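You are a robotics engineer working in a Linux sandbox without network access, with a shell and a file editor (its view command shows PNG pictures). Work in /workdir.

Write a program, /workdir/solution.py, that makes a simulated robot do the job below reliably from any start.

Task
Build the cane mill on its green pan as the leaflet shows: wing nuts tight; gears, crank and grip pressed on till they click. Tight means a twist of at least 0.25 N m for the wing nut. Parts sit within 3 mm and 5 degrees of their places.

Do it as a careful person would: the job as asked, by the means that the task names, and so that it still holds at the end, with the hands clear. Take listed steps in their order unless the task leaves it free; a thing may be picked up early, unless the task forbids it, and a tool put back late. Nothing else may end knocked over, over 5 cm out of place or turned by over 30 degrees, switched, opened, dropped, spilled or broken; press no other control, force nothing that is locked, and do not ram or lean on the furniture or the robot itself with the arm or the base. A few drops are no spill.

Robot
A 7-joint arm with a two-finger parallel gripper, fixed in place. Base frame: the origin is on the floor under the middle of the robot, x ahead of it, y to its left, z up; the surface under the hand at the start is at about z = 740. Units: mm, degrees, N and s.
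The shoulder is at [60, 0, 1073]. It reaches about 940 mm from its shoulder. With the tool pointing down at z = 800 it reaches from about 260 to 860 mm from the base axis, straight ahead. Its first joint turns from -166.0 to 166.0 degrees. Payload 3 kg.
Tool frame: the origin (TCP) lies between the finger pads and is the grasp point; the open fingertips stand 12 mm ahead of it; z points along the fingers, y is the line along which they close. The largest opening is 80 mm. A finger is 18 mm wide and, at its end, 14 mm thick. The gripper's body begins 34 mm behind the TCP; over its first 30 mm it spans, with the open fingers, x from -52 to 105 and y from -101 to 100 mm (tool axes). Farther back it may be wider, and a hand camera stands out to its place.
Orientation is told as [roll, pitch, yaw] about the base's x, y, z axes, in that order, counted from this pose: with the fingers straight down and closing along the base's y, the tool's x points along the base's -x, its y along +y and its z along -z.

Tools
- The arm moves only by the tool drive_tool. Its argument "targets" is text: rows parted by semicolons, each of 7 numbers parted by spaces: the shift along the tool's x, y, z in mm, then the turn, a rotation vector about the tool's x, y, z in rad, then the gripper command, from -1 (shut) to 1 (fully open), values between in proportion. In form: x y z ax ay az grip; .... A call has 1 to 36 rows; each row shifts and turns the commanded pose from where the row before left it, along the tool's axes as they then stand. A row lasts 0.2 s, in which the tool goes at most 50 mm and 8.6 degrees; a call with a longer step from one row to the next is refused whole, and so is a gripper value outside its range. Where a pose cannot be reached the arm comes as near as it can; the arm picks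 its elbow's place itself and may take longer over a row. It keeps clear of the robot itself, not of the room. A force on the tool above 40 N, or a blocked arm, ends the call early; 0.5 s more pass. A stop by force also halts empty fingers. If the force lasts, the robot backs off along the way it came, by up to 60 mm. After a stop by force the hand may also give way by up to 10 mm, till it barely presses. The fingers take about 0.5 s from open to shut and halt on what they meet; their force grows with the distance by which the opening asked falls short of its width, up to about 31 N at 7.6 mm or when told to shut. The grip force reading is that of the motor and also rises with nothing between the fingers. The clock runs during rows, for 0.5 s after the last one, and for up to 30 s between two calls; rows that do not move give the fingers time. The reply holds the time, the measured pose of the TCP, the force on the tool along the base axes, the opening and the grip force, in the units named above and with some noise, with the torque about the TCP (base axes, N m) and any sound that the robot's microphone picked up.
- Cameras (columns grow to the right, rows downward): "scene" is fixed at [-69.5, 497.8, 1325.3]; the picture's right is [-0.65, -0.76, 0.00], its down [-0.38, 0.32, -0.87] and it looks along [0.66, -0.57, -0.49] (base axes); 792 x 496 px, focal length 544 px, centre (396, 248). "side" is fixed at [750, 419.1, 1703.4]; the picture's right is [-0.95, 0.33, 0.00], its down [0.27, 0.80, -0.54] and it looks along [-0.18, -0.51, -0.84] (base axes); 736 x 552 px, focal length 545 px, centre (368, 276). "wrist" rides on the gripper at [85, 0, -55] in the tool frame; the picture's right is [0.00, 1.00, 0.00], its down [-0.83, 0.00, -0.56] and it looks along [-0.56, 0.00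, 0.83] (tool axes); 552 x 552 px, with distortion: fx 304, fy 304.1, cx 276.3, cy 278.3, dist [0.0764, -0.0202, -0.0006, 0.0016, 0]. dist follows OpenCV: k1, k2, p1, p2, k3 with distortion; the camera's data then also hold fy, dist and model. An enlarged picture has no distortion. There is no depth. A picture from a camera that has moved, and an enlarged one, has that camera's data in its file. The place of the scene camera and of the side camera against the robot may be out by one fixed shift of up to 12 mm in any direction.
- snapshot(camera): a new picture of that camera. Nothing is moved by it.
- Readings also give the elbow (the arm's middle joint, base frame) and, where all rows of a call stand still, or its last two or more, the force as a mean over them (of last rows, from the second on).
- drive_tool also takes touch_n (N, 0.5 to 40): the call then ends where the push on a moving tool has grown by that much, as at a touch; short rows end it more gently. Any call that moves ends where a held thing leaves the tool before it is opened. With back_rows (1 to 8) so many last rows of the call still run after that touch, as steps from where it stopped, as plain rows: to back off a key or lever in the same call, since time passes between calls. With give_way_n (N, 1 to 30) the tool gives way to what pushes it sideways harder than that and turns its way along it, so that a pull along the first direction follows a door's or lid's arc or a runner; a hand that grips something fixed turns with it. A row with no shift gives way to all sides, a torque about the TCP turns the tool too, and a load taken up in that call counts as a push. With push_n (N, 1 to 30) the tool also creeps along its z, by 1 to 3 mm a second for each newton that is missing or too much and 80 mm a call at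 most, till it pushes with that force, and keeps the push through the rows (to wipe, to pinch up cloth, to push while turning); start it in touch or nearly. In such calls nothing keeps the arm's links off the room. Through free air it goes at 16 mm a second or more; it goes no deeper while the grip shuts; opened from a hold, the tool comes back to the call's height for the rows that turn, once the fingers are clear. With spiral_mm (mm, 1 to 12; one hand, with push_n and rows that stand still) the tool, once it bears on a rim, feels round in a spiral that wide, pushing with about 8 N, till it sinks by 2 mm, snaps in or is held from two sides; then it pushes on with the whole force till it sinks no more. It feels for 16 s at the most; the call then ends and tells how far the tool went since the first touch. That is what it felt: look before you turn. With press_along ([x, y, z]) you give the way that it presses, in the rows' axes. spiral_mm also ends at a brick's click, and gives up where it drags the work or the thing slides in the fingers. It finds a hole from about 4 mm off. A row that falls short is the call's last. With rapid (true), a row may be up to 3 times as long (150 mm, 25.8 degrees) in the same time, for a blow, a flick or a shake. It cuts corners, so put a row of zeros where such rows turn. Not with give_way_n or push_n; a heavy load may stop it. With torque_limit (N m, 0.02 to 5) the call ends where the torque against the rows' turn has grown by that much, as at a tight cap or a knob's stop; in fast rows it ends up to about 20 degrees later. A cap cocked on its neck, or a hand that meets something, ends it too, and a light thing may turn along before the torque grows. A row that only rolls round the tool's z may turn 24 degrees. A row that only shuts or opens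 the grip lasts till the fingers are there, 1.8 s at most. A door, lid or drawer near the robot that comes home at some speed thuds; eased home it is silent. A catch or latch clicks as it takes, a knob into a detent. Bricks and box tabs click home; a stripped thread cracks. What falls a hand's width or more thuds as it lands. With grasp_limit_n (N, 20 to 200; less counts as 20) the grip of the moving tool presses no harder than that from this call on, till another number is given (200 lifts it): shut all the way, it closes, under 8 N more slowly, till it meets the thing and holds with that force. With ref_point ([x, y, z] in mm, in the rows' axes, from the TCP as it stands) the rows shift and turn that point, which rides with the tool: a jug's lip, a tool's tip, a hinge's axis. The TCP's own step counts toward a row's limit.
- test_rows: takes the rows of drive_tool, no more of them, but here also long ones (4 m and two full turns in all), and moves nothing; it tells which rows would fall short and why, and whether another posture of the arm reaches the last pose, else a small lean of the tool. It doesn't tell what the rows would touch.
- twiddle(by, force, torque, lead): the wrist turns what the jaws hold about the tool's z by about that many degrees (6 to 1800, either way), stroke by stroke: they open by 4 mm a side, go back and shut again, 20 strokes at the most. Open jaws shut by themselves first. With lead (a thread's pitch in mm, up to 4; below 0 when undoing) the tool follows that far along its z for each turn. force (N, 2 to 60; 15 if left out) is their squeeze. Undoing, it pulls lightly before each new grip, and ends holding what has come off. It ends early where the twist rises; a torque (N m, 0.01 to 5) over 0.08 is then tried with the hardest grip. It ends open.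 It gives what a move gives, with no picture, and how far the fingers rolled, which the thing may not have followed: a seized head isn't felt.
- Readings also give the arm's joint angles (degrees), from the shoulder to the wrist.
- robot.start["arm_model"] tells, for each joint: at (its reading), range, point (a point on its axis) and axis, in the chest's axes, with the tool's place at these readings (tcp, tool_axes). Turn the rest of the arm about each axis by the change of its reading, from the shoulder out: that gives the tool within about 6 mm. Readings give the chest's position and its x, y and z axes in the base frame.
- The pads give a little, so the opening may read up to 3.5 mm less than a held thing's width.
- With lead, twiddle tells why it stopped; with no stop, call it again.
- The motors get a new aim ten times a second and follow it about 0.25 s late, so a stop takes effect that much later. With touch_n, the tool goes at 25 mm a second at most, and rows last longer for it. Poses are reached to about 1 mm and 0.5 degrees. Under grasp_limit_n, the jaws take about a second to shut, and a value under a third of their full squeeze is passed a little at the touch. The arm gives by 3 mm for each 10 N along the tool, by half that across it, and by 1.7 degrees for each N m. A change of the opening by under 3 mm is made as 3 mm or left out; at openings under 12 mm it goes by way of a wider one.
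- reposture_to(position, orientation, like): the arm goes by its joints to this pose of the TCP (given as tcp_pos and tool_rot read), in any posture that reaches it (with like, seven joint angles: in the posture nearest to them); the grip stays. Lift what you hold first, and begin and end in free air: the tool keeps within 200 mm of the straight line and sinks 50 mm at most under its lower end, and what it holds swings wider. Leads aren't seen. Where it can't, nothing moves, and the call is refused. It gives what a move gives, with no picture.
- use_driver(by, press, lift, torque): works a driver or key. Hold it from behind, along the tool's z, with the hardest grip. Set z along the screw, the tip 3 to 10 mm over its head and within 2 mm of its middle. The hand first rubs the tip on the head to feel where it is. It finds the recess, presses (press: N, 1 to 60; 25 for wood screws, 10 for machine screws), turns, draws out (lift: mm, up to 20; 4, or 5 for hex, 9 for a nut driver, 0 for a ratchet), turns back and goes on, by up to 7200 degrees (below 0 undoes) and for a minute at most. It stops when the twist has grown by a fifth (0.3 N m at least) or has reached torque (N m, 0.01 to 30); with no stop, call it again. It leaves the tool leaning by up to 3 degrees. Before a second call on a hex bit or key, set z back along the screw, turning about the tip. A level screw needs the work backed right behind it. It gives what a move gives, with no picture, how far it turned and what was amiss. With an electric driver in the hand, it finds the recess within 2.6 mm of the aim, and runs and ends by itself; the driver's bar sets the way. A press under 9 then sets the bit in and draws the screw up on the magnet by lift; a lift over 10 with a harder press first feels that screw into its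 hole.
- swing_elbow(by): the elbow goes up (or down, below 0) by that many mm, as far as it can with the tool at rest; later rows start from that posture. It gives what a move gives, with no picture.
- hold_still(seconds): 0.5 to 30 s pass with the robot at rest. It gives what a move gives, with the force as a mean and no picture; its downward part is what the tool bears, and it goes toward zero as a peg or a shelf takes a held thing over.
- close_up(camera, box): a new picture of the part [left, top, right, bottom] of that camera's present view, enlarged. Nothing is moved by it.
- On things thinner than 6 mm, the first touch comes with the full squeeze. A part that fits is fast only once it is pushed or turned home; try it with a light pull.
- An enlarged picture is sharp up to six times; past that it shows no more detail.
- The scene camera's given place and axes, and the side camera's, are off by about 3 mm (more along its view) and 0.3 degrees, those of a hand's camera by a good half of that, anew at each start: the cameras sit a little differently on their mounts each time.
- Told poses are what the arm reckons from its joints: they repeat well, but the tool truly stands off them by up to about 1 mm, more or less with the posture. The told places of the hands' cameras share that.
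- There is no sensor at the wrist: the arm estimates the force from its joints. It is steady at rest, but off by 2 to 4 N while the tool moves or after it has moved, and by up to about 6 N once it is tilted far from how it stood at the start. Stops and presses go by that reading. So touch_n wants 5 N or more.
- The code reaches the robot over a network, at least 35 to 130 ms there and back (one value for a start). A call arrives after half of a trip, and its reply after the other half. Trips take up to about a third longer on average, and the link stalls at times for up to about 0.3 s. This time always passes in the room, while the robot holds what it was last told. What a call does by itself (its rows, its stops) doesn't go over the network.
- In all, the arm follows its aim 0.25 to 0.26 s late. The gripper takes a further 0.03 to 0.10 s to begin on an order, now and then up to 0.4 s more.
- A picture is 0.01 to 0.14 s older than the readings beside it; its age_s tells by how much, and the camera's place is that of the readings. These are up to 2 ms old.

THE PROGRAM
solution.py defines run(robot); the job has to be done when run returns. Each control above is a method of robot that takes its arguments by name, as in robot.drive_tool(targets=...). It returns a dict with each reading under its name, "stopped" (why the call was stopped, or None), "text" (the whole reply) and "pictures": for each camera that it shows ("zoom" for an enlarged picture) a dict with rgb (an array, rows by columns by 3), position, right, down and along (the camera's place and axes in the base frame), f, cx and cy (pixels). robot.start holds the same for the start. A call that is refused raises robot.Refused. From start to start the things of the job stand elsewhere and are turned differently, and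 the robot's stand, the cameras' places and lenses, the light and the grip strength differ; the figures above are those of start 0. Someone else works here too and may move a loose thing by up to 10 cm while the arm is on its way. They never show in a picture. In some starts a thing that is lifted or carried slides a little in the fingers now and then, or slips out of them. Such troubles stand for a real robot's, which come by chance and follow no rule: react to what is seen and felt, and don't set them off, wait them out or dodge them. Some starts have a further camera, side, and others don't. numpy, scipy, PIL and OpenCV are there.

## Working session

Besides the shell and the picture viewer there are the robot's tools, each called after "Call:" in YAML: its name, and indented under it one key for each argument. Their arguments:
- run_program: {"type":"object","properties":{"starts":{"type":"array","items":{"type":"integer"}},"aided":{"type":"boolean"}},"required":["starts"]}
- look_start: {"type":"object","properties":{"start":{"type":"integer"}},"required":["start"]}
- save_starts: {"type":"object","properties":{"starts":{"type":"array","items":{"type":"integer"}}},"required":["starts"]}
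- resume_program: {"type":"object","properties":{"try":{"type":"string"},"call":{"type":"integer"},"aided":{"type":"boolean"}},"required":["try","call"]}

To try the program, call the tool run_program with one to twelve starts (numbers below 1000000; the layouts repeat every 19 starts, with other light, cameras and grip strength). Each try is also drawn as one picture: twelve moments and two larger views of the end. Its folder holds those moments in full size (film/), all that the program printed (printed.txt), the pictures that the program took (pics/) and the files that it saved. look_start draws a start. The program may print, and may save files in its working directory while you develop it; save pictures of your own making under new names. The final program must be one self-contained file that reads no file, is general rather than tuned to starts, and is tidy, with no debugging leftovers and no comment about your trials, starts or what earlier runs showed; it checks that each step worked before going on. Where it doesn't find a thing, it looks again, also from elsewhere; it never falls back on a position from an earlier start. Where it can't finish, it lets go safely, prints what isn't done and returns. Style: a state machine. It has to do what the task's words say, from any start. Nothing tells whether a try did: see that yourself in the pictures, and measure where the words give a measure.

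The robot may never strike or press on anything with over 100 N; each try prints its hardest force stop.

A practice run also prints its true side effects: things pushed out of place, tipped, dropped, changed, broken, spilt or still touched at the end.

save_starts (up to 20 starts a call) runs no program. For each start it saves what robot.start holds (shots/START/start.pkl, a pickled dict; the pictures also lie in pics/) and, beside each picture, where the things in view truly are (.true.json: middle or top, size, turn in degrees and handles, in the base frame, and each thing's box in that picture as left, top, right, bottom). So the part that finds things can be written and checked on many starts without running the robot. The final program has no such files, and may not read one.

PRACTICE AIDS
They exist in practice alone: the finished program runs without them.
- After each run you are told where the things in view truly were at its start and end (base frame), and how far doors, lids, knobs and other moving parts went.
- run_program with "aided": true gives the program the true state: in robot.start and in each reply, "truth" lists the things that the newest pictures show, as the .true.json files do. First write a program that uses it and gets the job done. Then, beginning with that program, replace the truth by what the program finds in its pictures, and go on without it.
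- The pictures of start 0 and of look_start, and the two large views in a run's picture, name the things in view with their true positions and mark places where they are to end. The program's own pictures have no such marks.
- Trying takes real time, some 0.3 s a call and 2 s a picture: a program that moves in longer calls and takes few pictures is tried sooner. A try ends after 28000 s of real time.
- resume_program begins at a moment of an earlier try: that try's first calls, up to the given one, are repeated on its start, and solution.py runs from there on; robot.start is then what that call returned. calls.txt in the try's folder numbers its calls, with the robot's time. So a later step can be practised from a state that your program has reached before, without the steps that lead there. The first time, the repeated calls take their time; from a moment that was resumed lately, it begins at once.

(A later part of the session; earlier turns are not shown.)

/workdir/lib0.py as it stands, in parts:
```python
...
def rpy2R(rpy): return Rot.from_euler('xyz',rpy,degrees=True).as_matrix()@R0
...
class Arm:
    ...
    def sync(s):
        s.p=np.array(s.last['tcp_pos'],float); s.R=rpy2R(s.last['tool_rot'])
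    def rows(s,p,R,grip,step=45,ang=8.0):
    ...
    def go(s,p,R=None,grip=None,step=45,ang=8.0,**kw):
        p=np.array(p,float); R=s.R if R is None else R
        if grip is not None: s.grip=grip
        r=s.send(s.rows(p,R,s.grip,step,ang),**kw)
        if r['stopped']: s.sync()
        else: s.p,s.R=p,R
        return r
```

View /workdir/runs/002_start11/film.png

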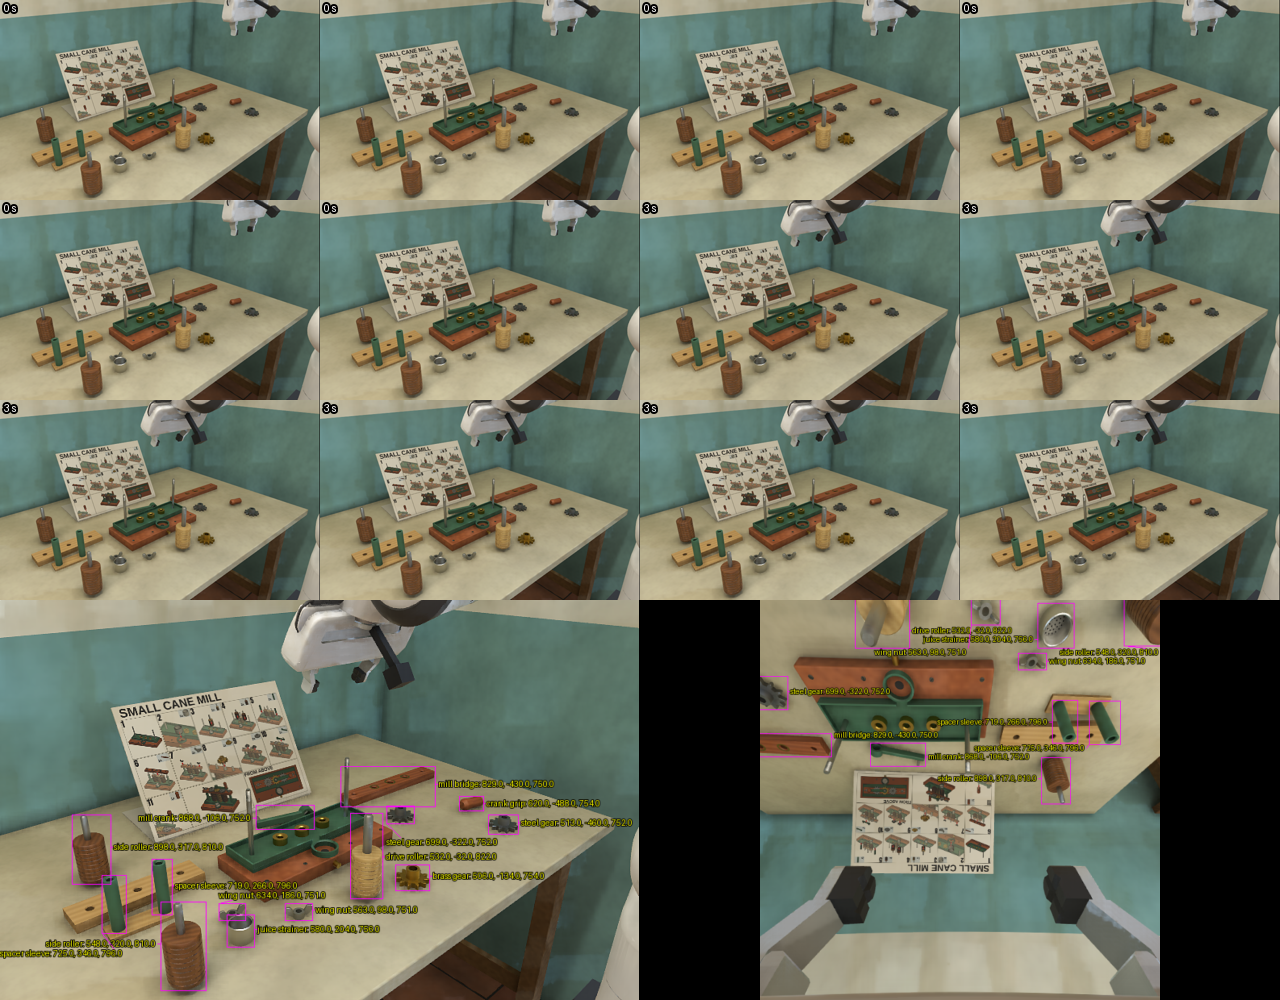

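```bash
cd /workdir; cat lib0.py > solution.py; cat >> solution.py <<'EOF'
import cv2
def run(robot):
    a=Arm(robot)
    r=a.go([520,60,1150],rpy2R([0,-25,0]))
    r=a.go([780,-20,1100],rpy2R([0,-22,0]))
    r=robot.snapshot(camera='wrist')
    rows=[]
    for y in range(100,440,85):
        row=[]
        for x in range(20,530,85):
            r=robot.close_up(camera='wrist',box=[x,y,x+92,y+92]); row.append(r['pictures']['zoom']['rgb'])
            print(x,y,r['text'],{k:(v if k!='rgb' else v.shape) for k,v in r['pictures']['zoom'].items()})
        rows.append(np.hstack(row))
    cv2.imwrite('leaf.png',np.vstack(rows)[::-1,::-1,::-1])
EOF
```

```text
(no output)
```

Call:
run_program:
  starts: [11]

```text
start 11: the program ran to its end; ended at 7 s after 27 calls; force stops 0; side effects: none; picture: runs/003_start11/film.png
truly, at the start (base frame, mm): side roller middle [548.0, 320.0, 810.0], turned 111.0 degrees; side roller middle [898.0, 317.0, 810.0], turned -171.0 degrees; drive roller middle [532.0, -32.0, 822.0], turned 85.0 degrees; spacer sleeve middle [725.0, 346.0, 796.0], turned -94.0 degrees; spacer sleeve middle [719.0, 266.0, 796.0], turned -94.0 degrees; mill bridge middle [829.0, -430.0, 750.0], turned 87.0 degrees; juice strainer middle [580.0, 204.0, 756.0], turned -6.0 degrees; wing nut middle [634.0, 186.0, 751.0], turned -97.0 degrees; wing nut middle [563.0, 98.0, 751.0], turned -117.0 degrees; brass gear middle [506.0, -134.0, 754.0], turned -178.0 degrees; steel gear middle [699.0, -322.0, 752.0], turned -165.0 degrees; steel gear middle [513.0, -460.0, 752.0], turned 139.0 degrees; mill crank middle [868.0, -106.0, 752.0], turned 71.0 degrees; crank grip middle [620.0, -488.0, 754.0], turned -101.0 degrees
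truly, at the end (base frame, mm): side roller middle [548.0, 320.0, 810.0], turned 111.0 degrees; side roller middle [898.0, 317.0, 810.0], turned -171.0 degrees; drive roller middle [532.0, -32.0, 822.0], turned 85.0 degrees; spacer sleeve middle [725.0, 346.0, 796.0], turned -94.0 degrees; spacer sleeve middle [719.0, 266.0, 796.0], turned -94.0 degrees; mill bridge middle [829.0, -430.0, 750.0], turned 87.0 degrees; juice strainer middle [580.0, 204.0, 756.0], turned -6.0 degrees; wing nut middle [634.0, 186.0, 751.0], turned -97.0 degrees; wing nut middle [563.0, 98.0, 751.0], turned -117.0 degrees; brass gear middle [506.0, -134.0, 754.0], turned -178.0 degrees; steel gear middle [699.0, -322.0, 752.0], turned -165.0 degrees; steel gear middle [513.0, -460.0, 752.0], turned 139.0 degrees; mill crank middle [868.0, -106.0, 752.0], turned 71.0 degrees; crank grip middle [620.0, -488.0, 754.0], turned -101.0 degrees; cane mill leaflet middle [1042.0, -47.0, 873.0], turned -93.0 degrees
 it has an f, cx and cy of its own {'position': array([ 681.2,  -19. , 1119.8]), 'right': array([-7.0e-04,  1.0e+00,  4.1e-03]), 'down': array([ 0.5575, -0.003 ,  0.8302]), 'along': array([ 0.8302,  0.0029, -0.5575]), 'f': 1843.3, 'cx': -494.5, 'cy': 50.0, 'age_s': 0.095, 'rgb': (552, 552, 3)}
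445 270 6.16 times; it has an f, cx and cy of its own {'position': array([ 681.2,  -19. , 1119.8]), 'right': array([-7.0e-04,  1.0e+00,  4.1e-03]), 'down': array([ 0.5575, -0.0031,  0.8302]), 'along': array([ 0.8302,  0.0028, -0.5575]), 'f': 1873.4, 'cx': -997.7, 'cy': 49.4, 'age_s': 0.071, 'rgb': (552, 552, 3)}
20 355 6.17 times; it has an f, cx and cy of its own {'position': array([ 681.2,  -19. , 1119.8]), 'right': array([-7.0e-04,  1.0e+00,  4.1e-03]), 'down': array([ 0.5576, -0.003 ,  0.8302]), 'along': array([ 0.8302,  0.0029, -0.5576]), 'f': 1876.6, 'cx': 1527.7, 'cy': -455.3, 'age_s': 0.081, 'rgb': (552, 552, 3)}
105 355 6.14 times; it has an f, cx and cy of its own {'position': array([ 681.2,  -19. , 1119.8]), 'right': array([-7.0e-04,  1.0e+00,  4.1e-03]), 'down': array([ 0.5576, -0.003 ,  0.8302]), 'along': array([ 0.8302,  0.0029, -0.5576]), 'f': 1865.4, 'cx': 1028.6, 'cy': -459.9, 'age_s': 0.068, 'rgb': (552, 552, 3)}
190 355 6.05 times; it has an f, cx and cy of its own {'position': array([ 681.2,  -19. , 1119.8]), 'right': array([-7.0e-04,  1.0e+00,  4.1e-03]), 'down': array([ 0.5576, -0.003 ,  0.8302]), 'along': array([ 0.8302,  0.0029, -0.5576]), 'f': 1840.1, 'cx': 517.8, 'cy': -454.4, 'age_s': 0.078, 'rgb': (552, 552, 3)}
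275 355 6.07 times; it has an f, cx and cy of its own {'position': array([ 681.2,  -19. , 1119.8]), 'right': array([-7.0e-04,  1.0e+00,  4.1e-03]), 'down': array([ 0.5575, -0.003 ,  0.8302]), 'along': array([ 0.8302,  0.0029, -0.5575]), 'f': 1844.8, 'cx': 8.3, 'cy': -456.1, 'age_s': 0.088, 'rgb': (552, 552, 3)}
360 355 6.14 times; it has an f, cx and cy of its own {'position': array([ 681.2,  -19. , 1119.8]), 'right': array([-6.0e-04,  1.0e+00,  4.1e-03]), 'down': array([ 0.5576, -0.0031,  0.8302]), 'along': array([ 0.8302,  0.0028, -0.5576]), 'f': 1867.0, 'cx': -498.7, 'cy': -458.7, 'age_s': 0.098, 'rgb': (552, 552, 3)}
445 355 6.19 times; it has an f, cx and cy of its own {'position': array([ 681.2,  -19. , 1119.8]), 'right': array([-7.0e-04,  1.0e+00,  4.1e-03]), 'down': array([ 0.5576, -0.003 ,  0.8302]), 'along': array([ 0.8302,  0.0029, -0.5576]), 'f': 1881.5, 'cx': -995.6, 'cy': -454.1, 'age_s': 0.075, 'rgb': (552, 552, 3)}
```

```bash
cd /workdir; ls runs/003_start11; python3 -c "
import cv2
im=cv2.imread('runs/003_start11/leaf.png'); print(im.shape)
cv2.imwrite('tmp/a.png',cv2.resize(im,None,fx=.5,fy=.5,interpolation=cv2.INTER_AREA))"
```

```text
calls.txt
film
film.png
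leaf.png
pics
printed.txt
solution.py
(2208, 3312, 3)
```

View /workdir/tmp/a.png

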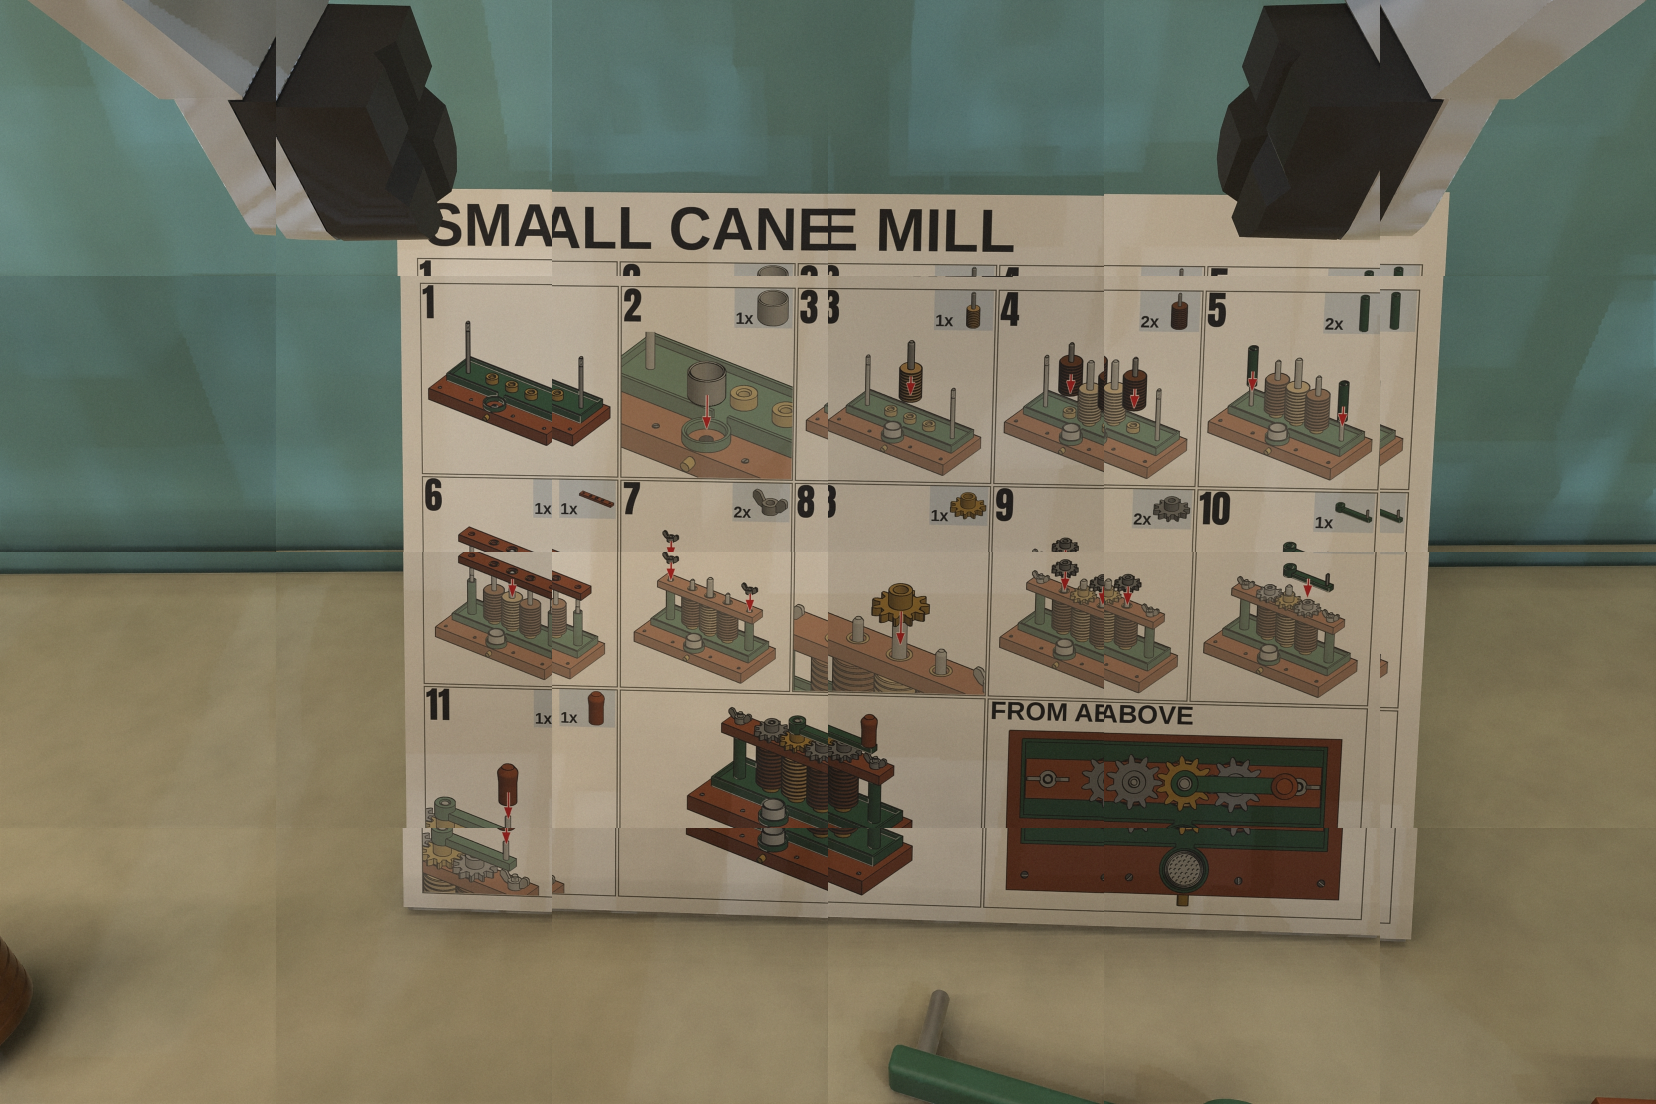

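```bash
cd /workdir; cat > stitch.py <<'EOF'
import cv2,json,glob,numpy as np
def stitch(files,F=1850):
    cams=[json.load(open(f[:-4]+'.json')) for f in files]
    x0=min(-c['cx']*F/c['f'] for c in cams); y0=min(-c['cy']*F/c['f'] for c in cams)
    x1=max((552-c['cx'])*F/c['f'] for c in cams); y1=max((552-c['cy'])*F/c['f'] for c in cams)
    W,H=int(x1-x0),int(y1-y0)
    out=np.zeros((H,W,3),np.uint8)
    for f,c in zip(files,cams):
        s=F/c['f']; M=np.array([[s,0,-c['cx']*s-x0],[0,s,-c['cy']*s-y0]])
        im=cv2.warpAffine(cv2.imread(f),M,(W,H)); m=cv2.warpAffine(np.full((552,552),255,np.uint8),M,(W,H))==255
        out[m]=im[m]
    return out
if __name__=='__main__':
    out=stitch(sorted(glob.glob('runs/003_start11/pics/*zoom.png')))[::-1,::-1]
    out=np.clip(out*1.5,0,255).astype(np.uint8)
    cv2.imwrite('tmp/leaf.png',out); print(out.shape)
    cv2.imwrite('tmp/a.png',cv2.resize(out[500:1750,750:1750],None,fx=1.4,fy=1.4,interpolation=cv2.INTER_CUBIC))
    cv2.imwrite('tmp/b.png',cv2.resize(out[500:1750,1500:2700],None,fx=1.4,fy=1.4,interpolation=cv2.INTER_CUBIC))
EOF
python3 stitch.py
```

```text
(2077, 3044, 3)
```

View /workdir/tmp/a.png

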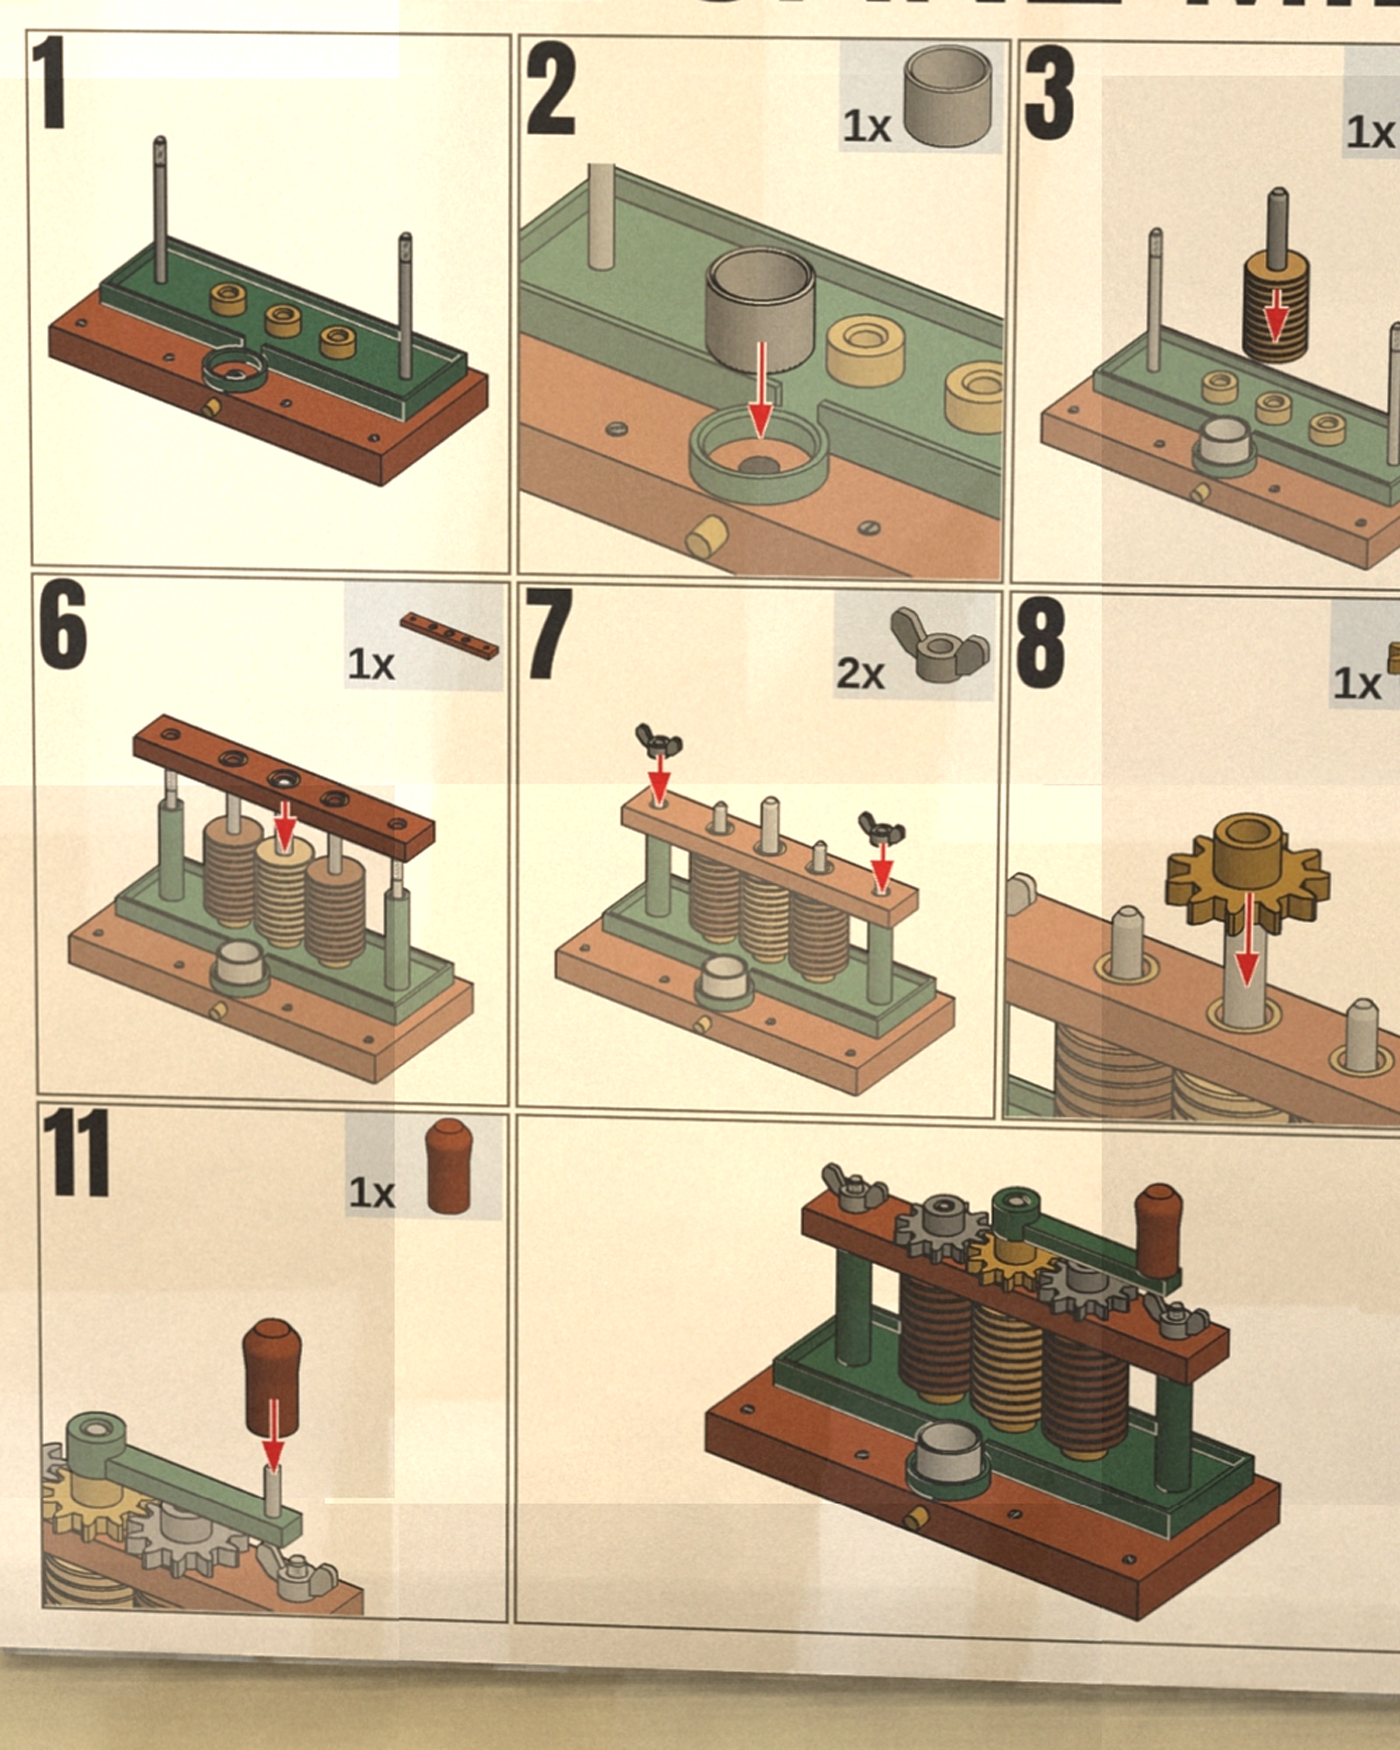

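View /workdir/tmp/b.png

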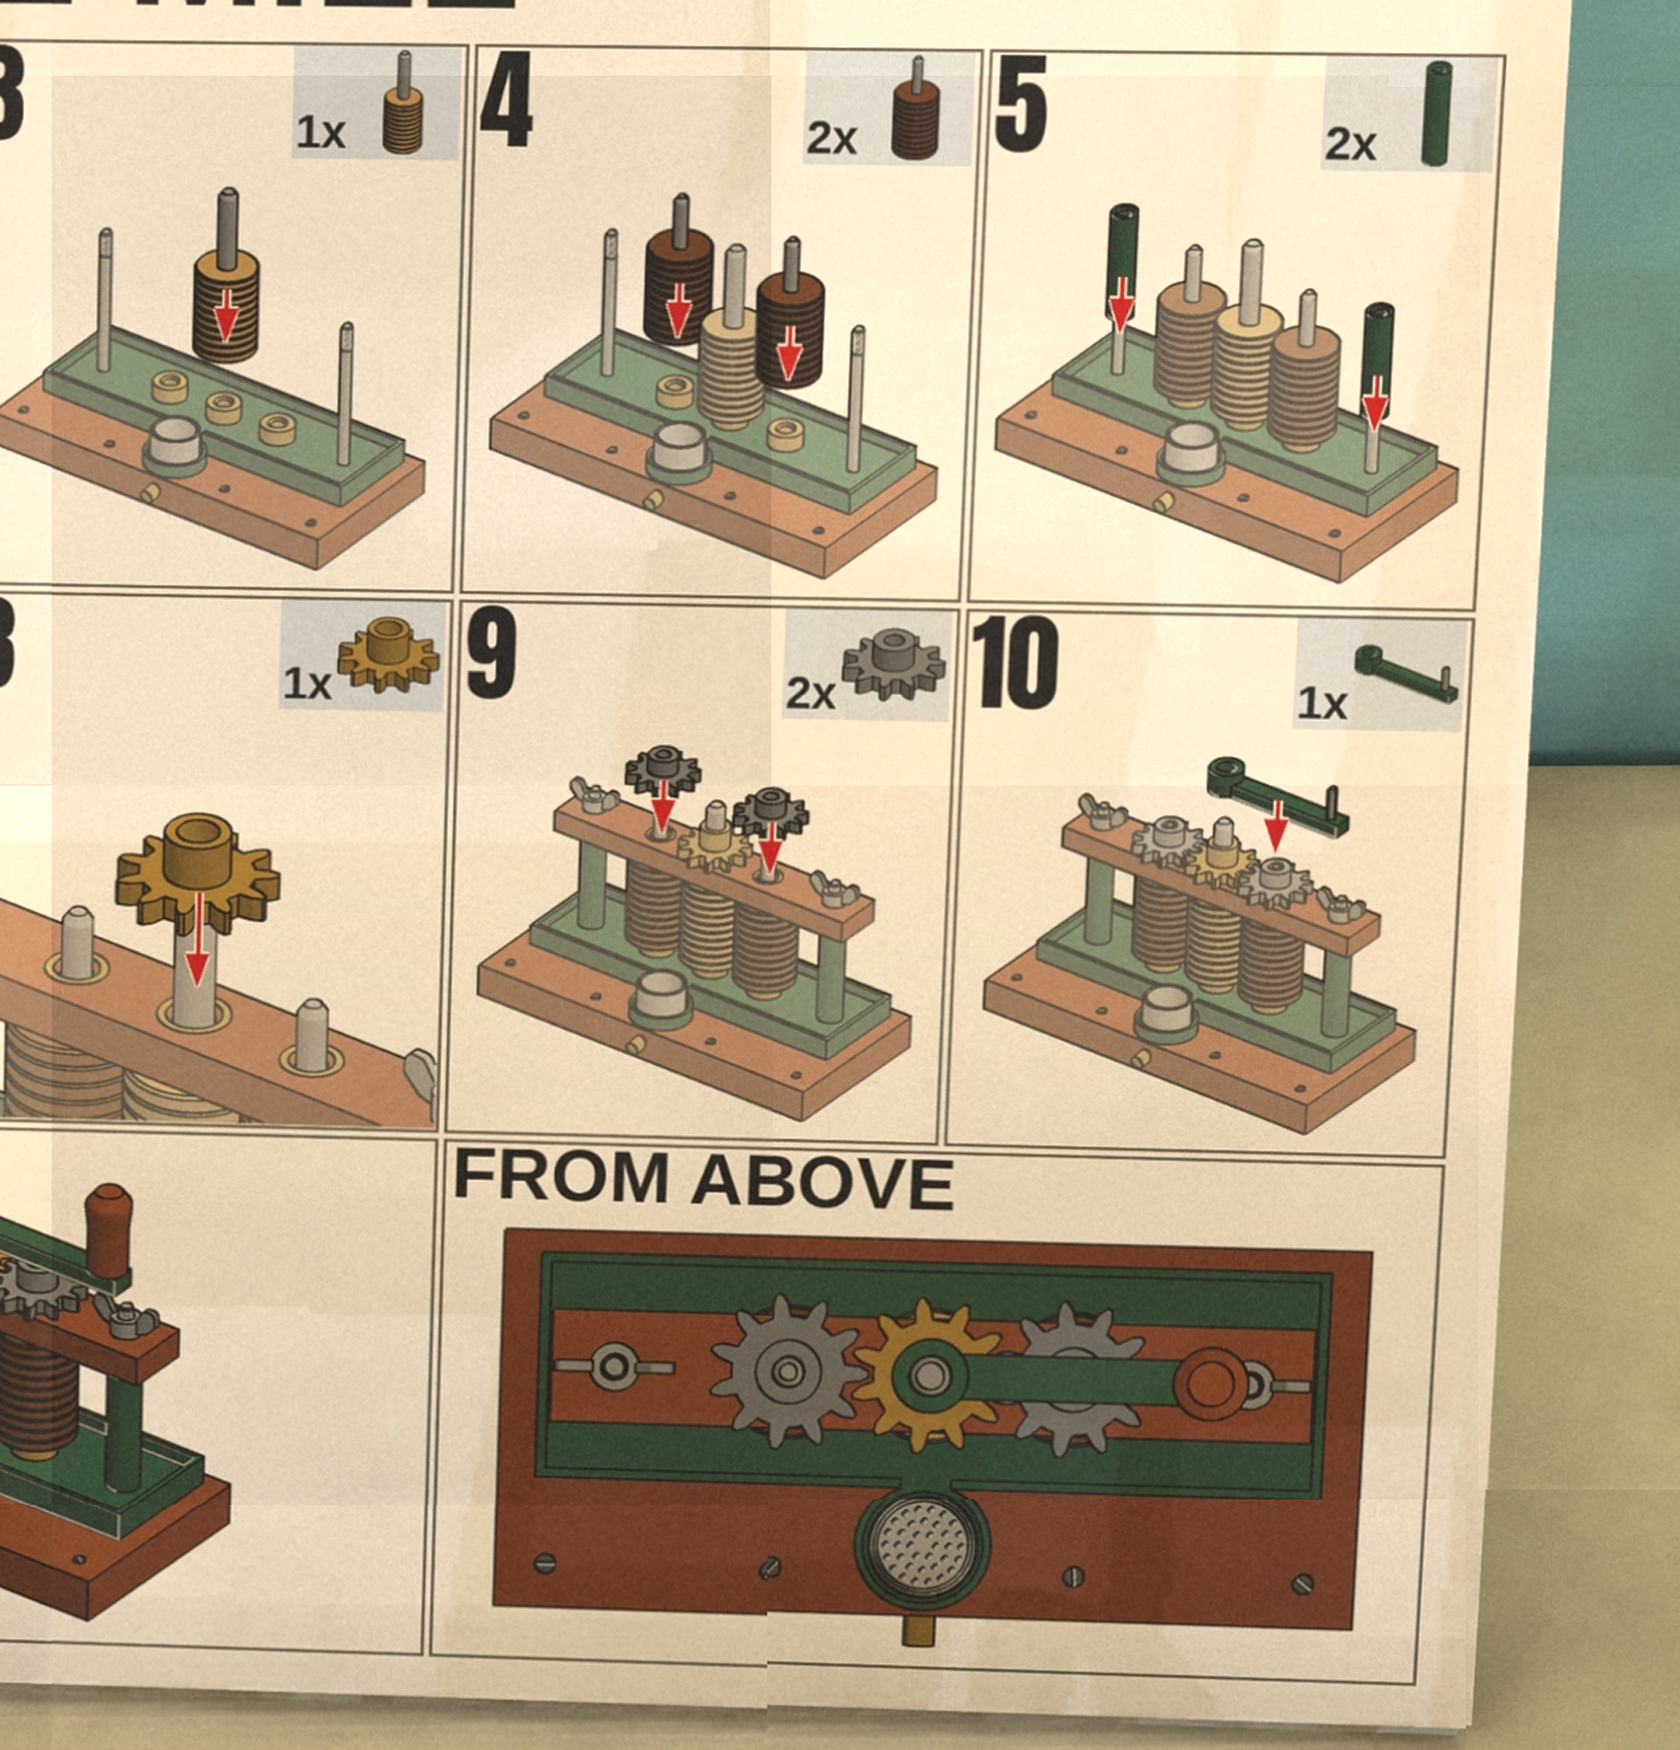

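```bash
cd /workdir; cat > /tmp/t.py <<'EOF'
import pickle,numpy as np,cv2,sys
sys.path.insert(0,'/workdir')
from lib0 import *
np.set_printoptions(precision=4,suppress=True,linewidth=200)
ids=[0,1,2,3,4,6,7,8,9,10,11,12,13,14,15,16,17,18]
ims=[]
for i in ids:
    s=pickle.load(open(f'shots/{i}/start.pkl','rb'))
    w=s['pictures']['wrist']; R=rpy2R(s['tool_rot']); p=np.array(s['tcp_pos'])
    print(i,R.T@(w['position']-p),R.T@w['right'],R.T@w['along'],w['f'],w['fy'],w['cx'],w['cy'],w['dist'],s['grip_width'])
    im=w['rgb'][:,:,::-1].copy(); cv2.putText(im,str(i),(10,30),0,1,(0,0,255),2); ims.append(cv2.resize(im,(368,368),interpolation=cv2.INTER_AREA))
cv2.imwrite('tmp/a.png',np.vstack([np.hstack(ims[k:k+4]) for k in (0,4,8,12)]))
EOF
python3 /tmp/t.py
```

```text
0 [ 85.2971  -0.5    -55.5512] [-0.0003  1.     -0.0008] [-0.5626  0.0006  0.8267] 304.0 304.1 276.3 278.3 [ 0.0764 -0.0202 -0.0006  0.0016  0.    ] 79.9
1 [ 84.   -0.6 -55.7] [ 0.0006  1.     -0.001 ] [-0.5615  0.0012  0.8274] 304.0 304.1 276.3 278.3 [ 0.0764 -0.0202 -0.0006  0.0016  0.    ] 80.1
2 [ 85.9     -0.5026 -55.801 ] [-0.0005  1.      0.001 ] [-0.5618 -0.001   0.8273] 304.0 304.1 276.3 278.3 [ 0.0764 -0.0202 -0.0006  0.0016  0.    ] 80.0
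3 [ 86.1  -0.6 -56.1] [0.0004 1.     0.0002] [-0.5629  0.      0.8265] 304.0 304.1 276.3 278.3 [ 0.0764 -0.0202 -0.0006  0.0016  0.    ] 80.2
4 [ 86.2  -0.6 -55.9] [0.0006 1.     0.0017] [-0.5622 -0.001   0.8269] 304.0 304.1 276.3 278.3 [ 0.0764 -0.0202 -0.0006  0.0016  0.    ] 80.0
6 [ 84.4985   0.9475 -56.    ] [-0.0002  1.      0.0017] [-0.5631 -0.0015  0.8264] 304.0 304.1 276.3 278.3 [ 0.0764 -0.0202 -0.0006  0.0016  0.    ] 79.9
7 [ 84.8   1.2 -55.7] [ 0.0005  1.     -0.0003] [-0.5623  0.0005  0.827 ] 304.0 304.1 276.3 278.3 [ 0.0764 -0.0202 -0.0006  0.0016  0.    ] 80.0
8 [ 84.5   0.7 -55.5] [0.0008 1.     0.0009] [-0.5616 -0.0003  0.8274] 304.0 304.1 276.3 278.3 [ 0.0764 -0.0202 -0.0006  0.0016  0.    ] 80.1
9 [ 86.6006   0.2489 -56.    ] [0.0007 1.     0.    ] [-0.5624  0.0004  0.8269] 304.0 304.1 276.3 278.3 [ 0.0764 -0.0202 -0.0006  0.0016  0.    ] 80.0
10 [ 83.8002   0.0537 -55.6   ] [0.0004 1.     0.0013] [-0.5633 -0.0009  0.8263] 304.0 304.1 276.3 278.3 [ 0.0764 -0.0202 -0.0006  0.0016  0.    ] 80.0
11 [ 84.0993   0.4468 -55.7   ] [ 0.0011  1.     -0.0014] [-0.5611  0.0017  0.8278] 304.0 304.1 276.3 278.3 [ 0.0764 -0.0202 -0.0006  0.0016  0.    ] 80.0
12 [ 83.9     -0.0972 -55.6999] [ 0.0013  1.     -0.0009] [-0.5612  0.0015  0.8277] 304.0 304.1 276.3 278.3 [ 0.0764 -0.0202 -0.0006  0.0016  0.    ] 79.9
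13 [ 85.7916   0.7077 -55.6053] [-0.0016  1.     -0.0002] [-0.5622 -0.0007  0.827 ] 304.0 304.1 276.3 278.3 [ 0.0764 -0.0202 -0.0006  0.0016  0.    ] 79.9
14 [ 86.5   0.5 -55.7] [-0.0014  1.     -0.001 ] [-0.5623  0.      0.8269] 304.0 304.1 276.3 278.3 [ 0.0764 -0.0202 -0.0006  0.0016  0.    ] 79.9
15 [ 85.6973  -1.1    -55.6505] [-0.      1.      0.0007] [-0.5631 -0.0005  0.8263] 304.0 304.1 276.3 278.3 [ 0.0764 -0.0202 -0.0006  0.0016  0.    ] 79.9
16 [ 84.9     -1.2026 -55.8022] [-0.0002  1.      0.0003] [-0.5607 -0.0004  0.8281] 304.0 304.1 276.3 278.3 [ 0.0764 -0.0202 -0.0006  0.0016  0.    ] 80.0
17 [ 86.5   0.2 -55.8] [-0.0013  1.     -0.0002] [-0.5626 -0.0006  0.8268] 304.0 304.1 276.3 278.3 [ 0.0764 -0.0202 -0.0006  0.0016  0.    ] 80.0
18 [ 86.2971   0.3    -55.5495] [ 0.001   1.     -0.0008] [-0.5633  0.0012  0.8262] 304.0 304.1 276.3 278.3 [ 0.0764 -0.0202 -0.0006  0.0016  0.    ] 79.9
```

View /workdir/tmp/a.png

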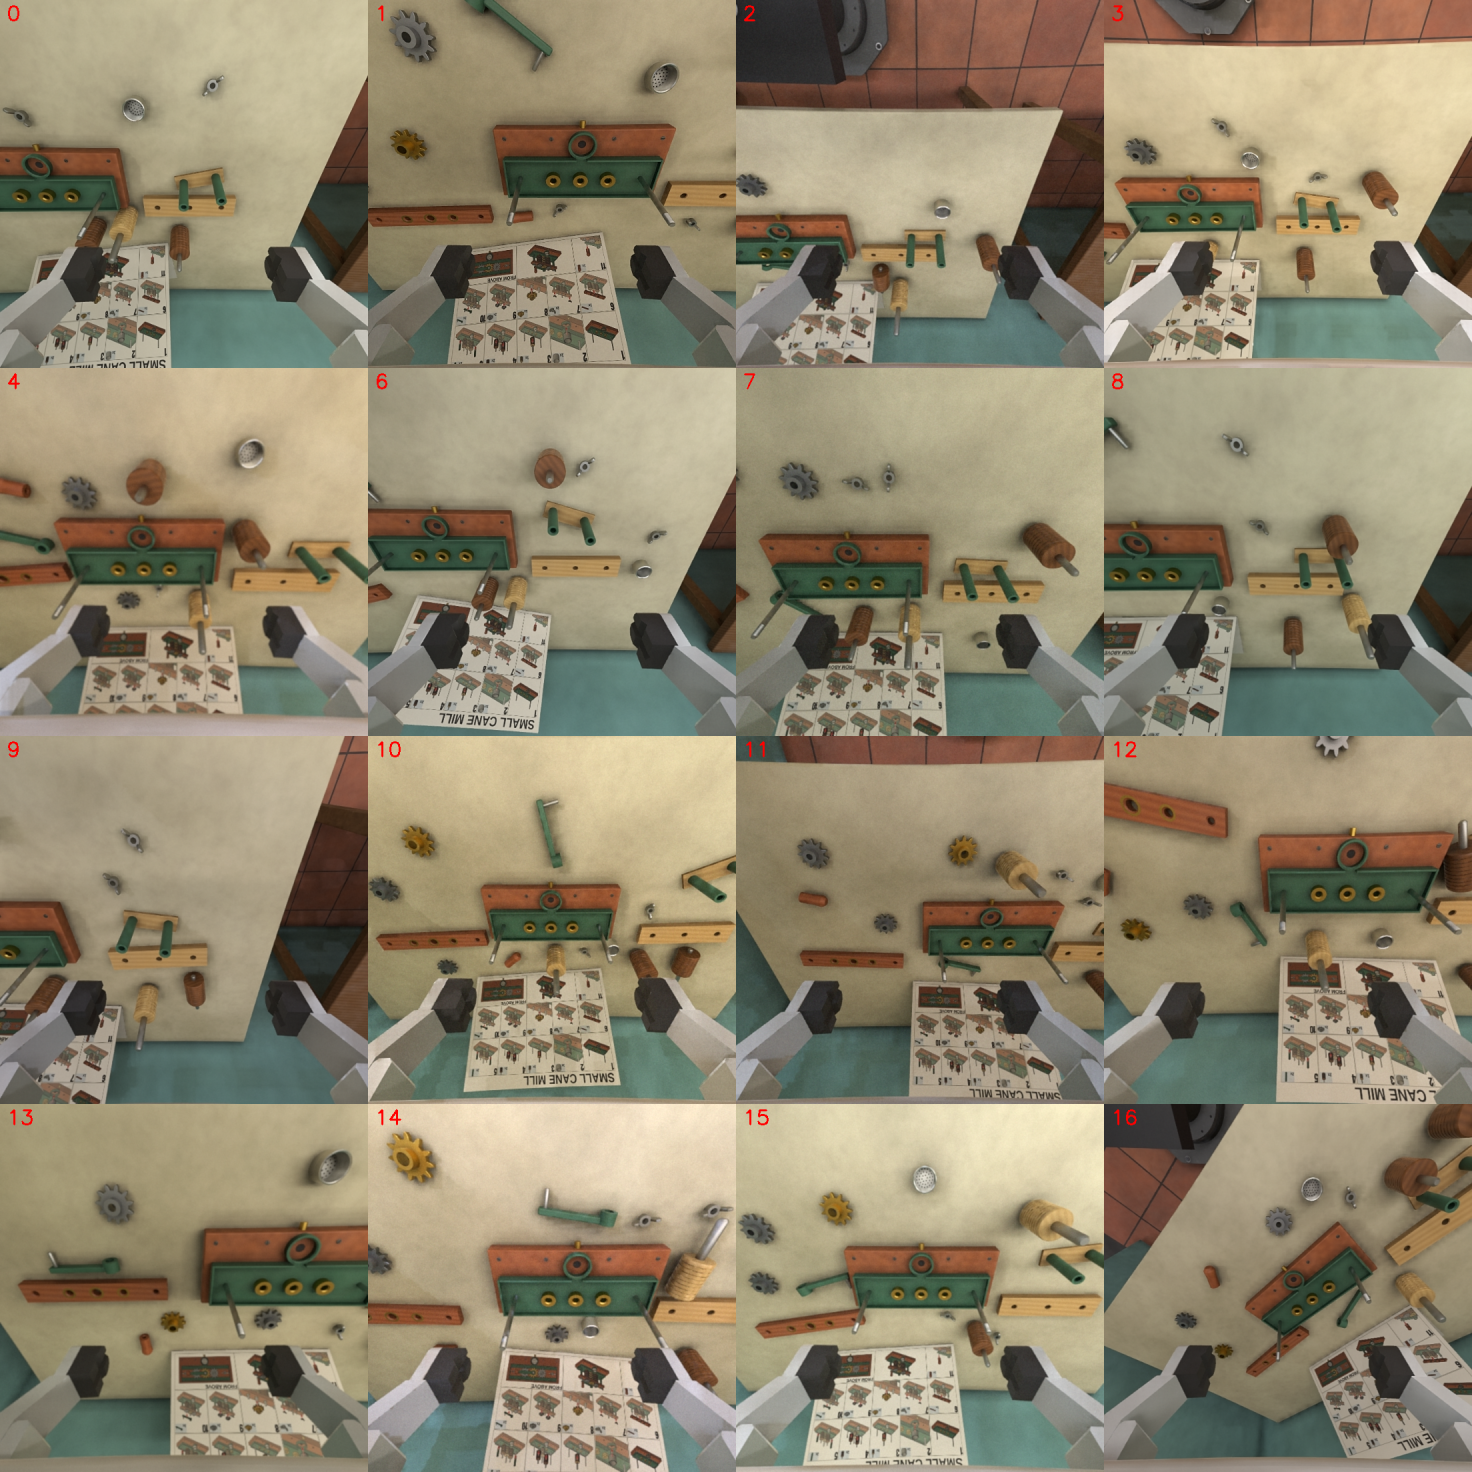

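```bash
cd /workdir; cat > /tmp/t.py <<'EOF'
import pickle,numpy as np,cv2,sys
ids=[0,1,2,3,4,6,7,8,9,10,11,12,13,14,15,16,17,18]
ims=[]
for i in ids[:12]:
    s=pickle.load(open(f'shots/{i}/start.pkl','rb'))
    im=s['pictures']['wrist']['rgb'][:,:,::-1]
    a=np.hstack([im[345:475,70:190],im[345:475,370:490]]); a=cv2.resize(a,None,fx=2,fy=2,interpolation=cv2.INTER_CUBIC)
    for x in (170,300): cv2.line(a,(x,0),(x,260),(0,0,255),1)
    cv2.line(a,(0,50),(480,50),(0,0,255),1)
    cv2.putText(a,str(i),(10,30),0,1,(0,0,255),2); ims.append(a)
cv2.imwrite('tmp/a.png',np.vstack([np.hstack(ims[k:k+3]) for k in (0,3,6,9)]))
EOF
python3 /tmp/t.py
cat >> lib0.py <<'EOF'
CAM_P=np.array([85.3,0,-55.8]); CAM_A=np.array([-0.5622,0,0.827])
def look_pose(P,d,yaw,pitch=34.2):
    R=rpy2R([0,pitch,yaw]); return np.array(P,float)-d*(R@CAM_A)-R@CAM_P,R
def proj(c,P):
    q=np.asarray(P,float)-c['position']; z=q@c['along']
    return np.stack([c['cx']+c['f']*(q@c['right'])/z,c['cy']+c['f']*(q@c['down'])/z],-1)
def zoom_at(a,P,size):
    cp=a.p+a.R@CAM_P; al=a.R@CAM_A; ri=a.R[:,1]; dn=np.cross(al,ri)
    q=np.array(P)-cp; z=q@al; u=276.3+304*(q@ri)/z; v=278.3+304*(q@dn)/z; h=max(46,304*size/2/z)
    u=np.clip(u,h,552-h); v=np.clip(v,h,552-h)
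    return a.r.close_up(camera='wrist',box=[int(u-h),int(v-h),int(u+h),int(v+h)])
EOF
cat lib0.py > solution.py; cat >> solution.py <<'EOF'
import cv2,time
def run(robot):
    a=Arm(robot)
    T=robot.start['truth']
    print(T)
    t0=time.time()
    seen=set()
    for t in T:
        if t['name'] in seen or t['name'] in('peg board','roller rack'): continue
        seen.add(t['name'])
        P=np.array(t['centre']); az=np.degrees(np.arctan2(P[1],P[0]))
        for pitch,d in ((34.2,330),(-20,330)):
            if pitch<0 and np.hypot(*P[:2])<520: yaw=az-70*np.sign(az)
            else: yaw=az
            p,R=look_pose(P,d,yaw,pitch)
            if p[2]<950: p,R=look_pose(P,d+(950-p[2])/(-(R@CAM_A)[2]),yaw,pitch)
            r=a.go(p,R); a.sync()
            zoom_at(a,P,max(t['size'])*1.25)
            print(t['name'],r['clock'],r['stopped'],p,r['tcp_pos'],time.time()-t0)
EOF
```

```text
(no output)
```

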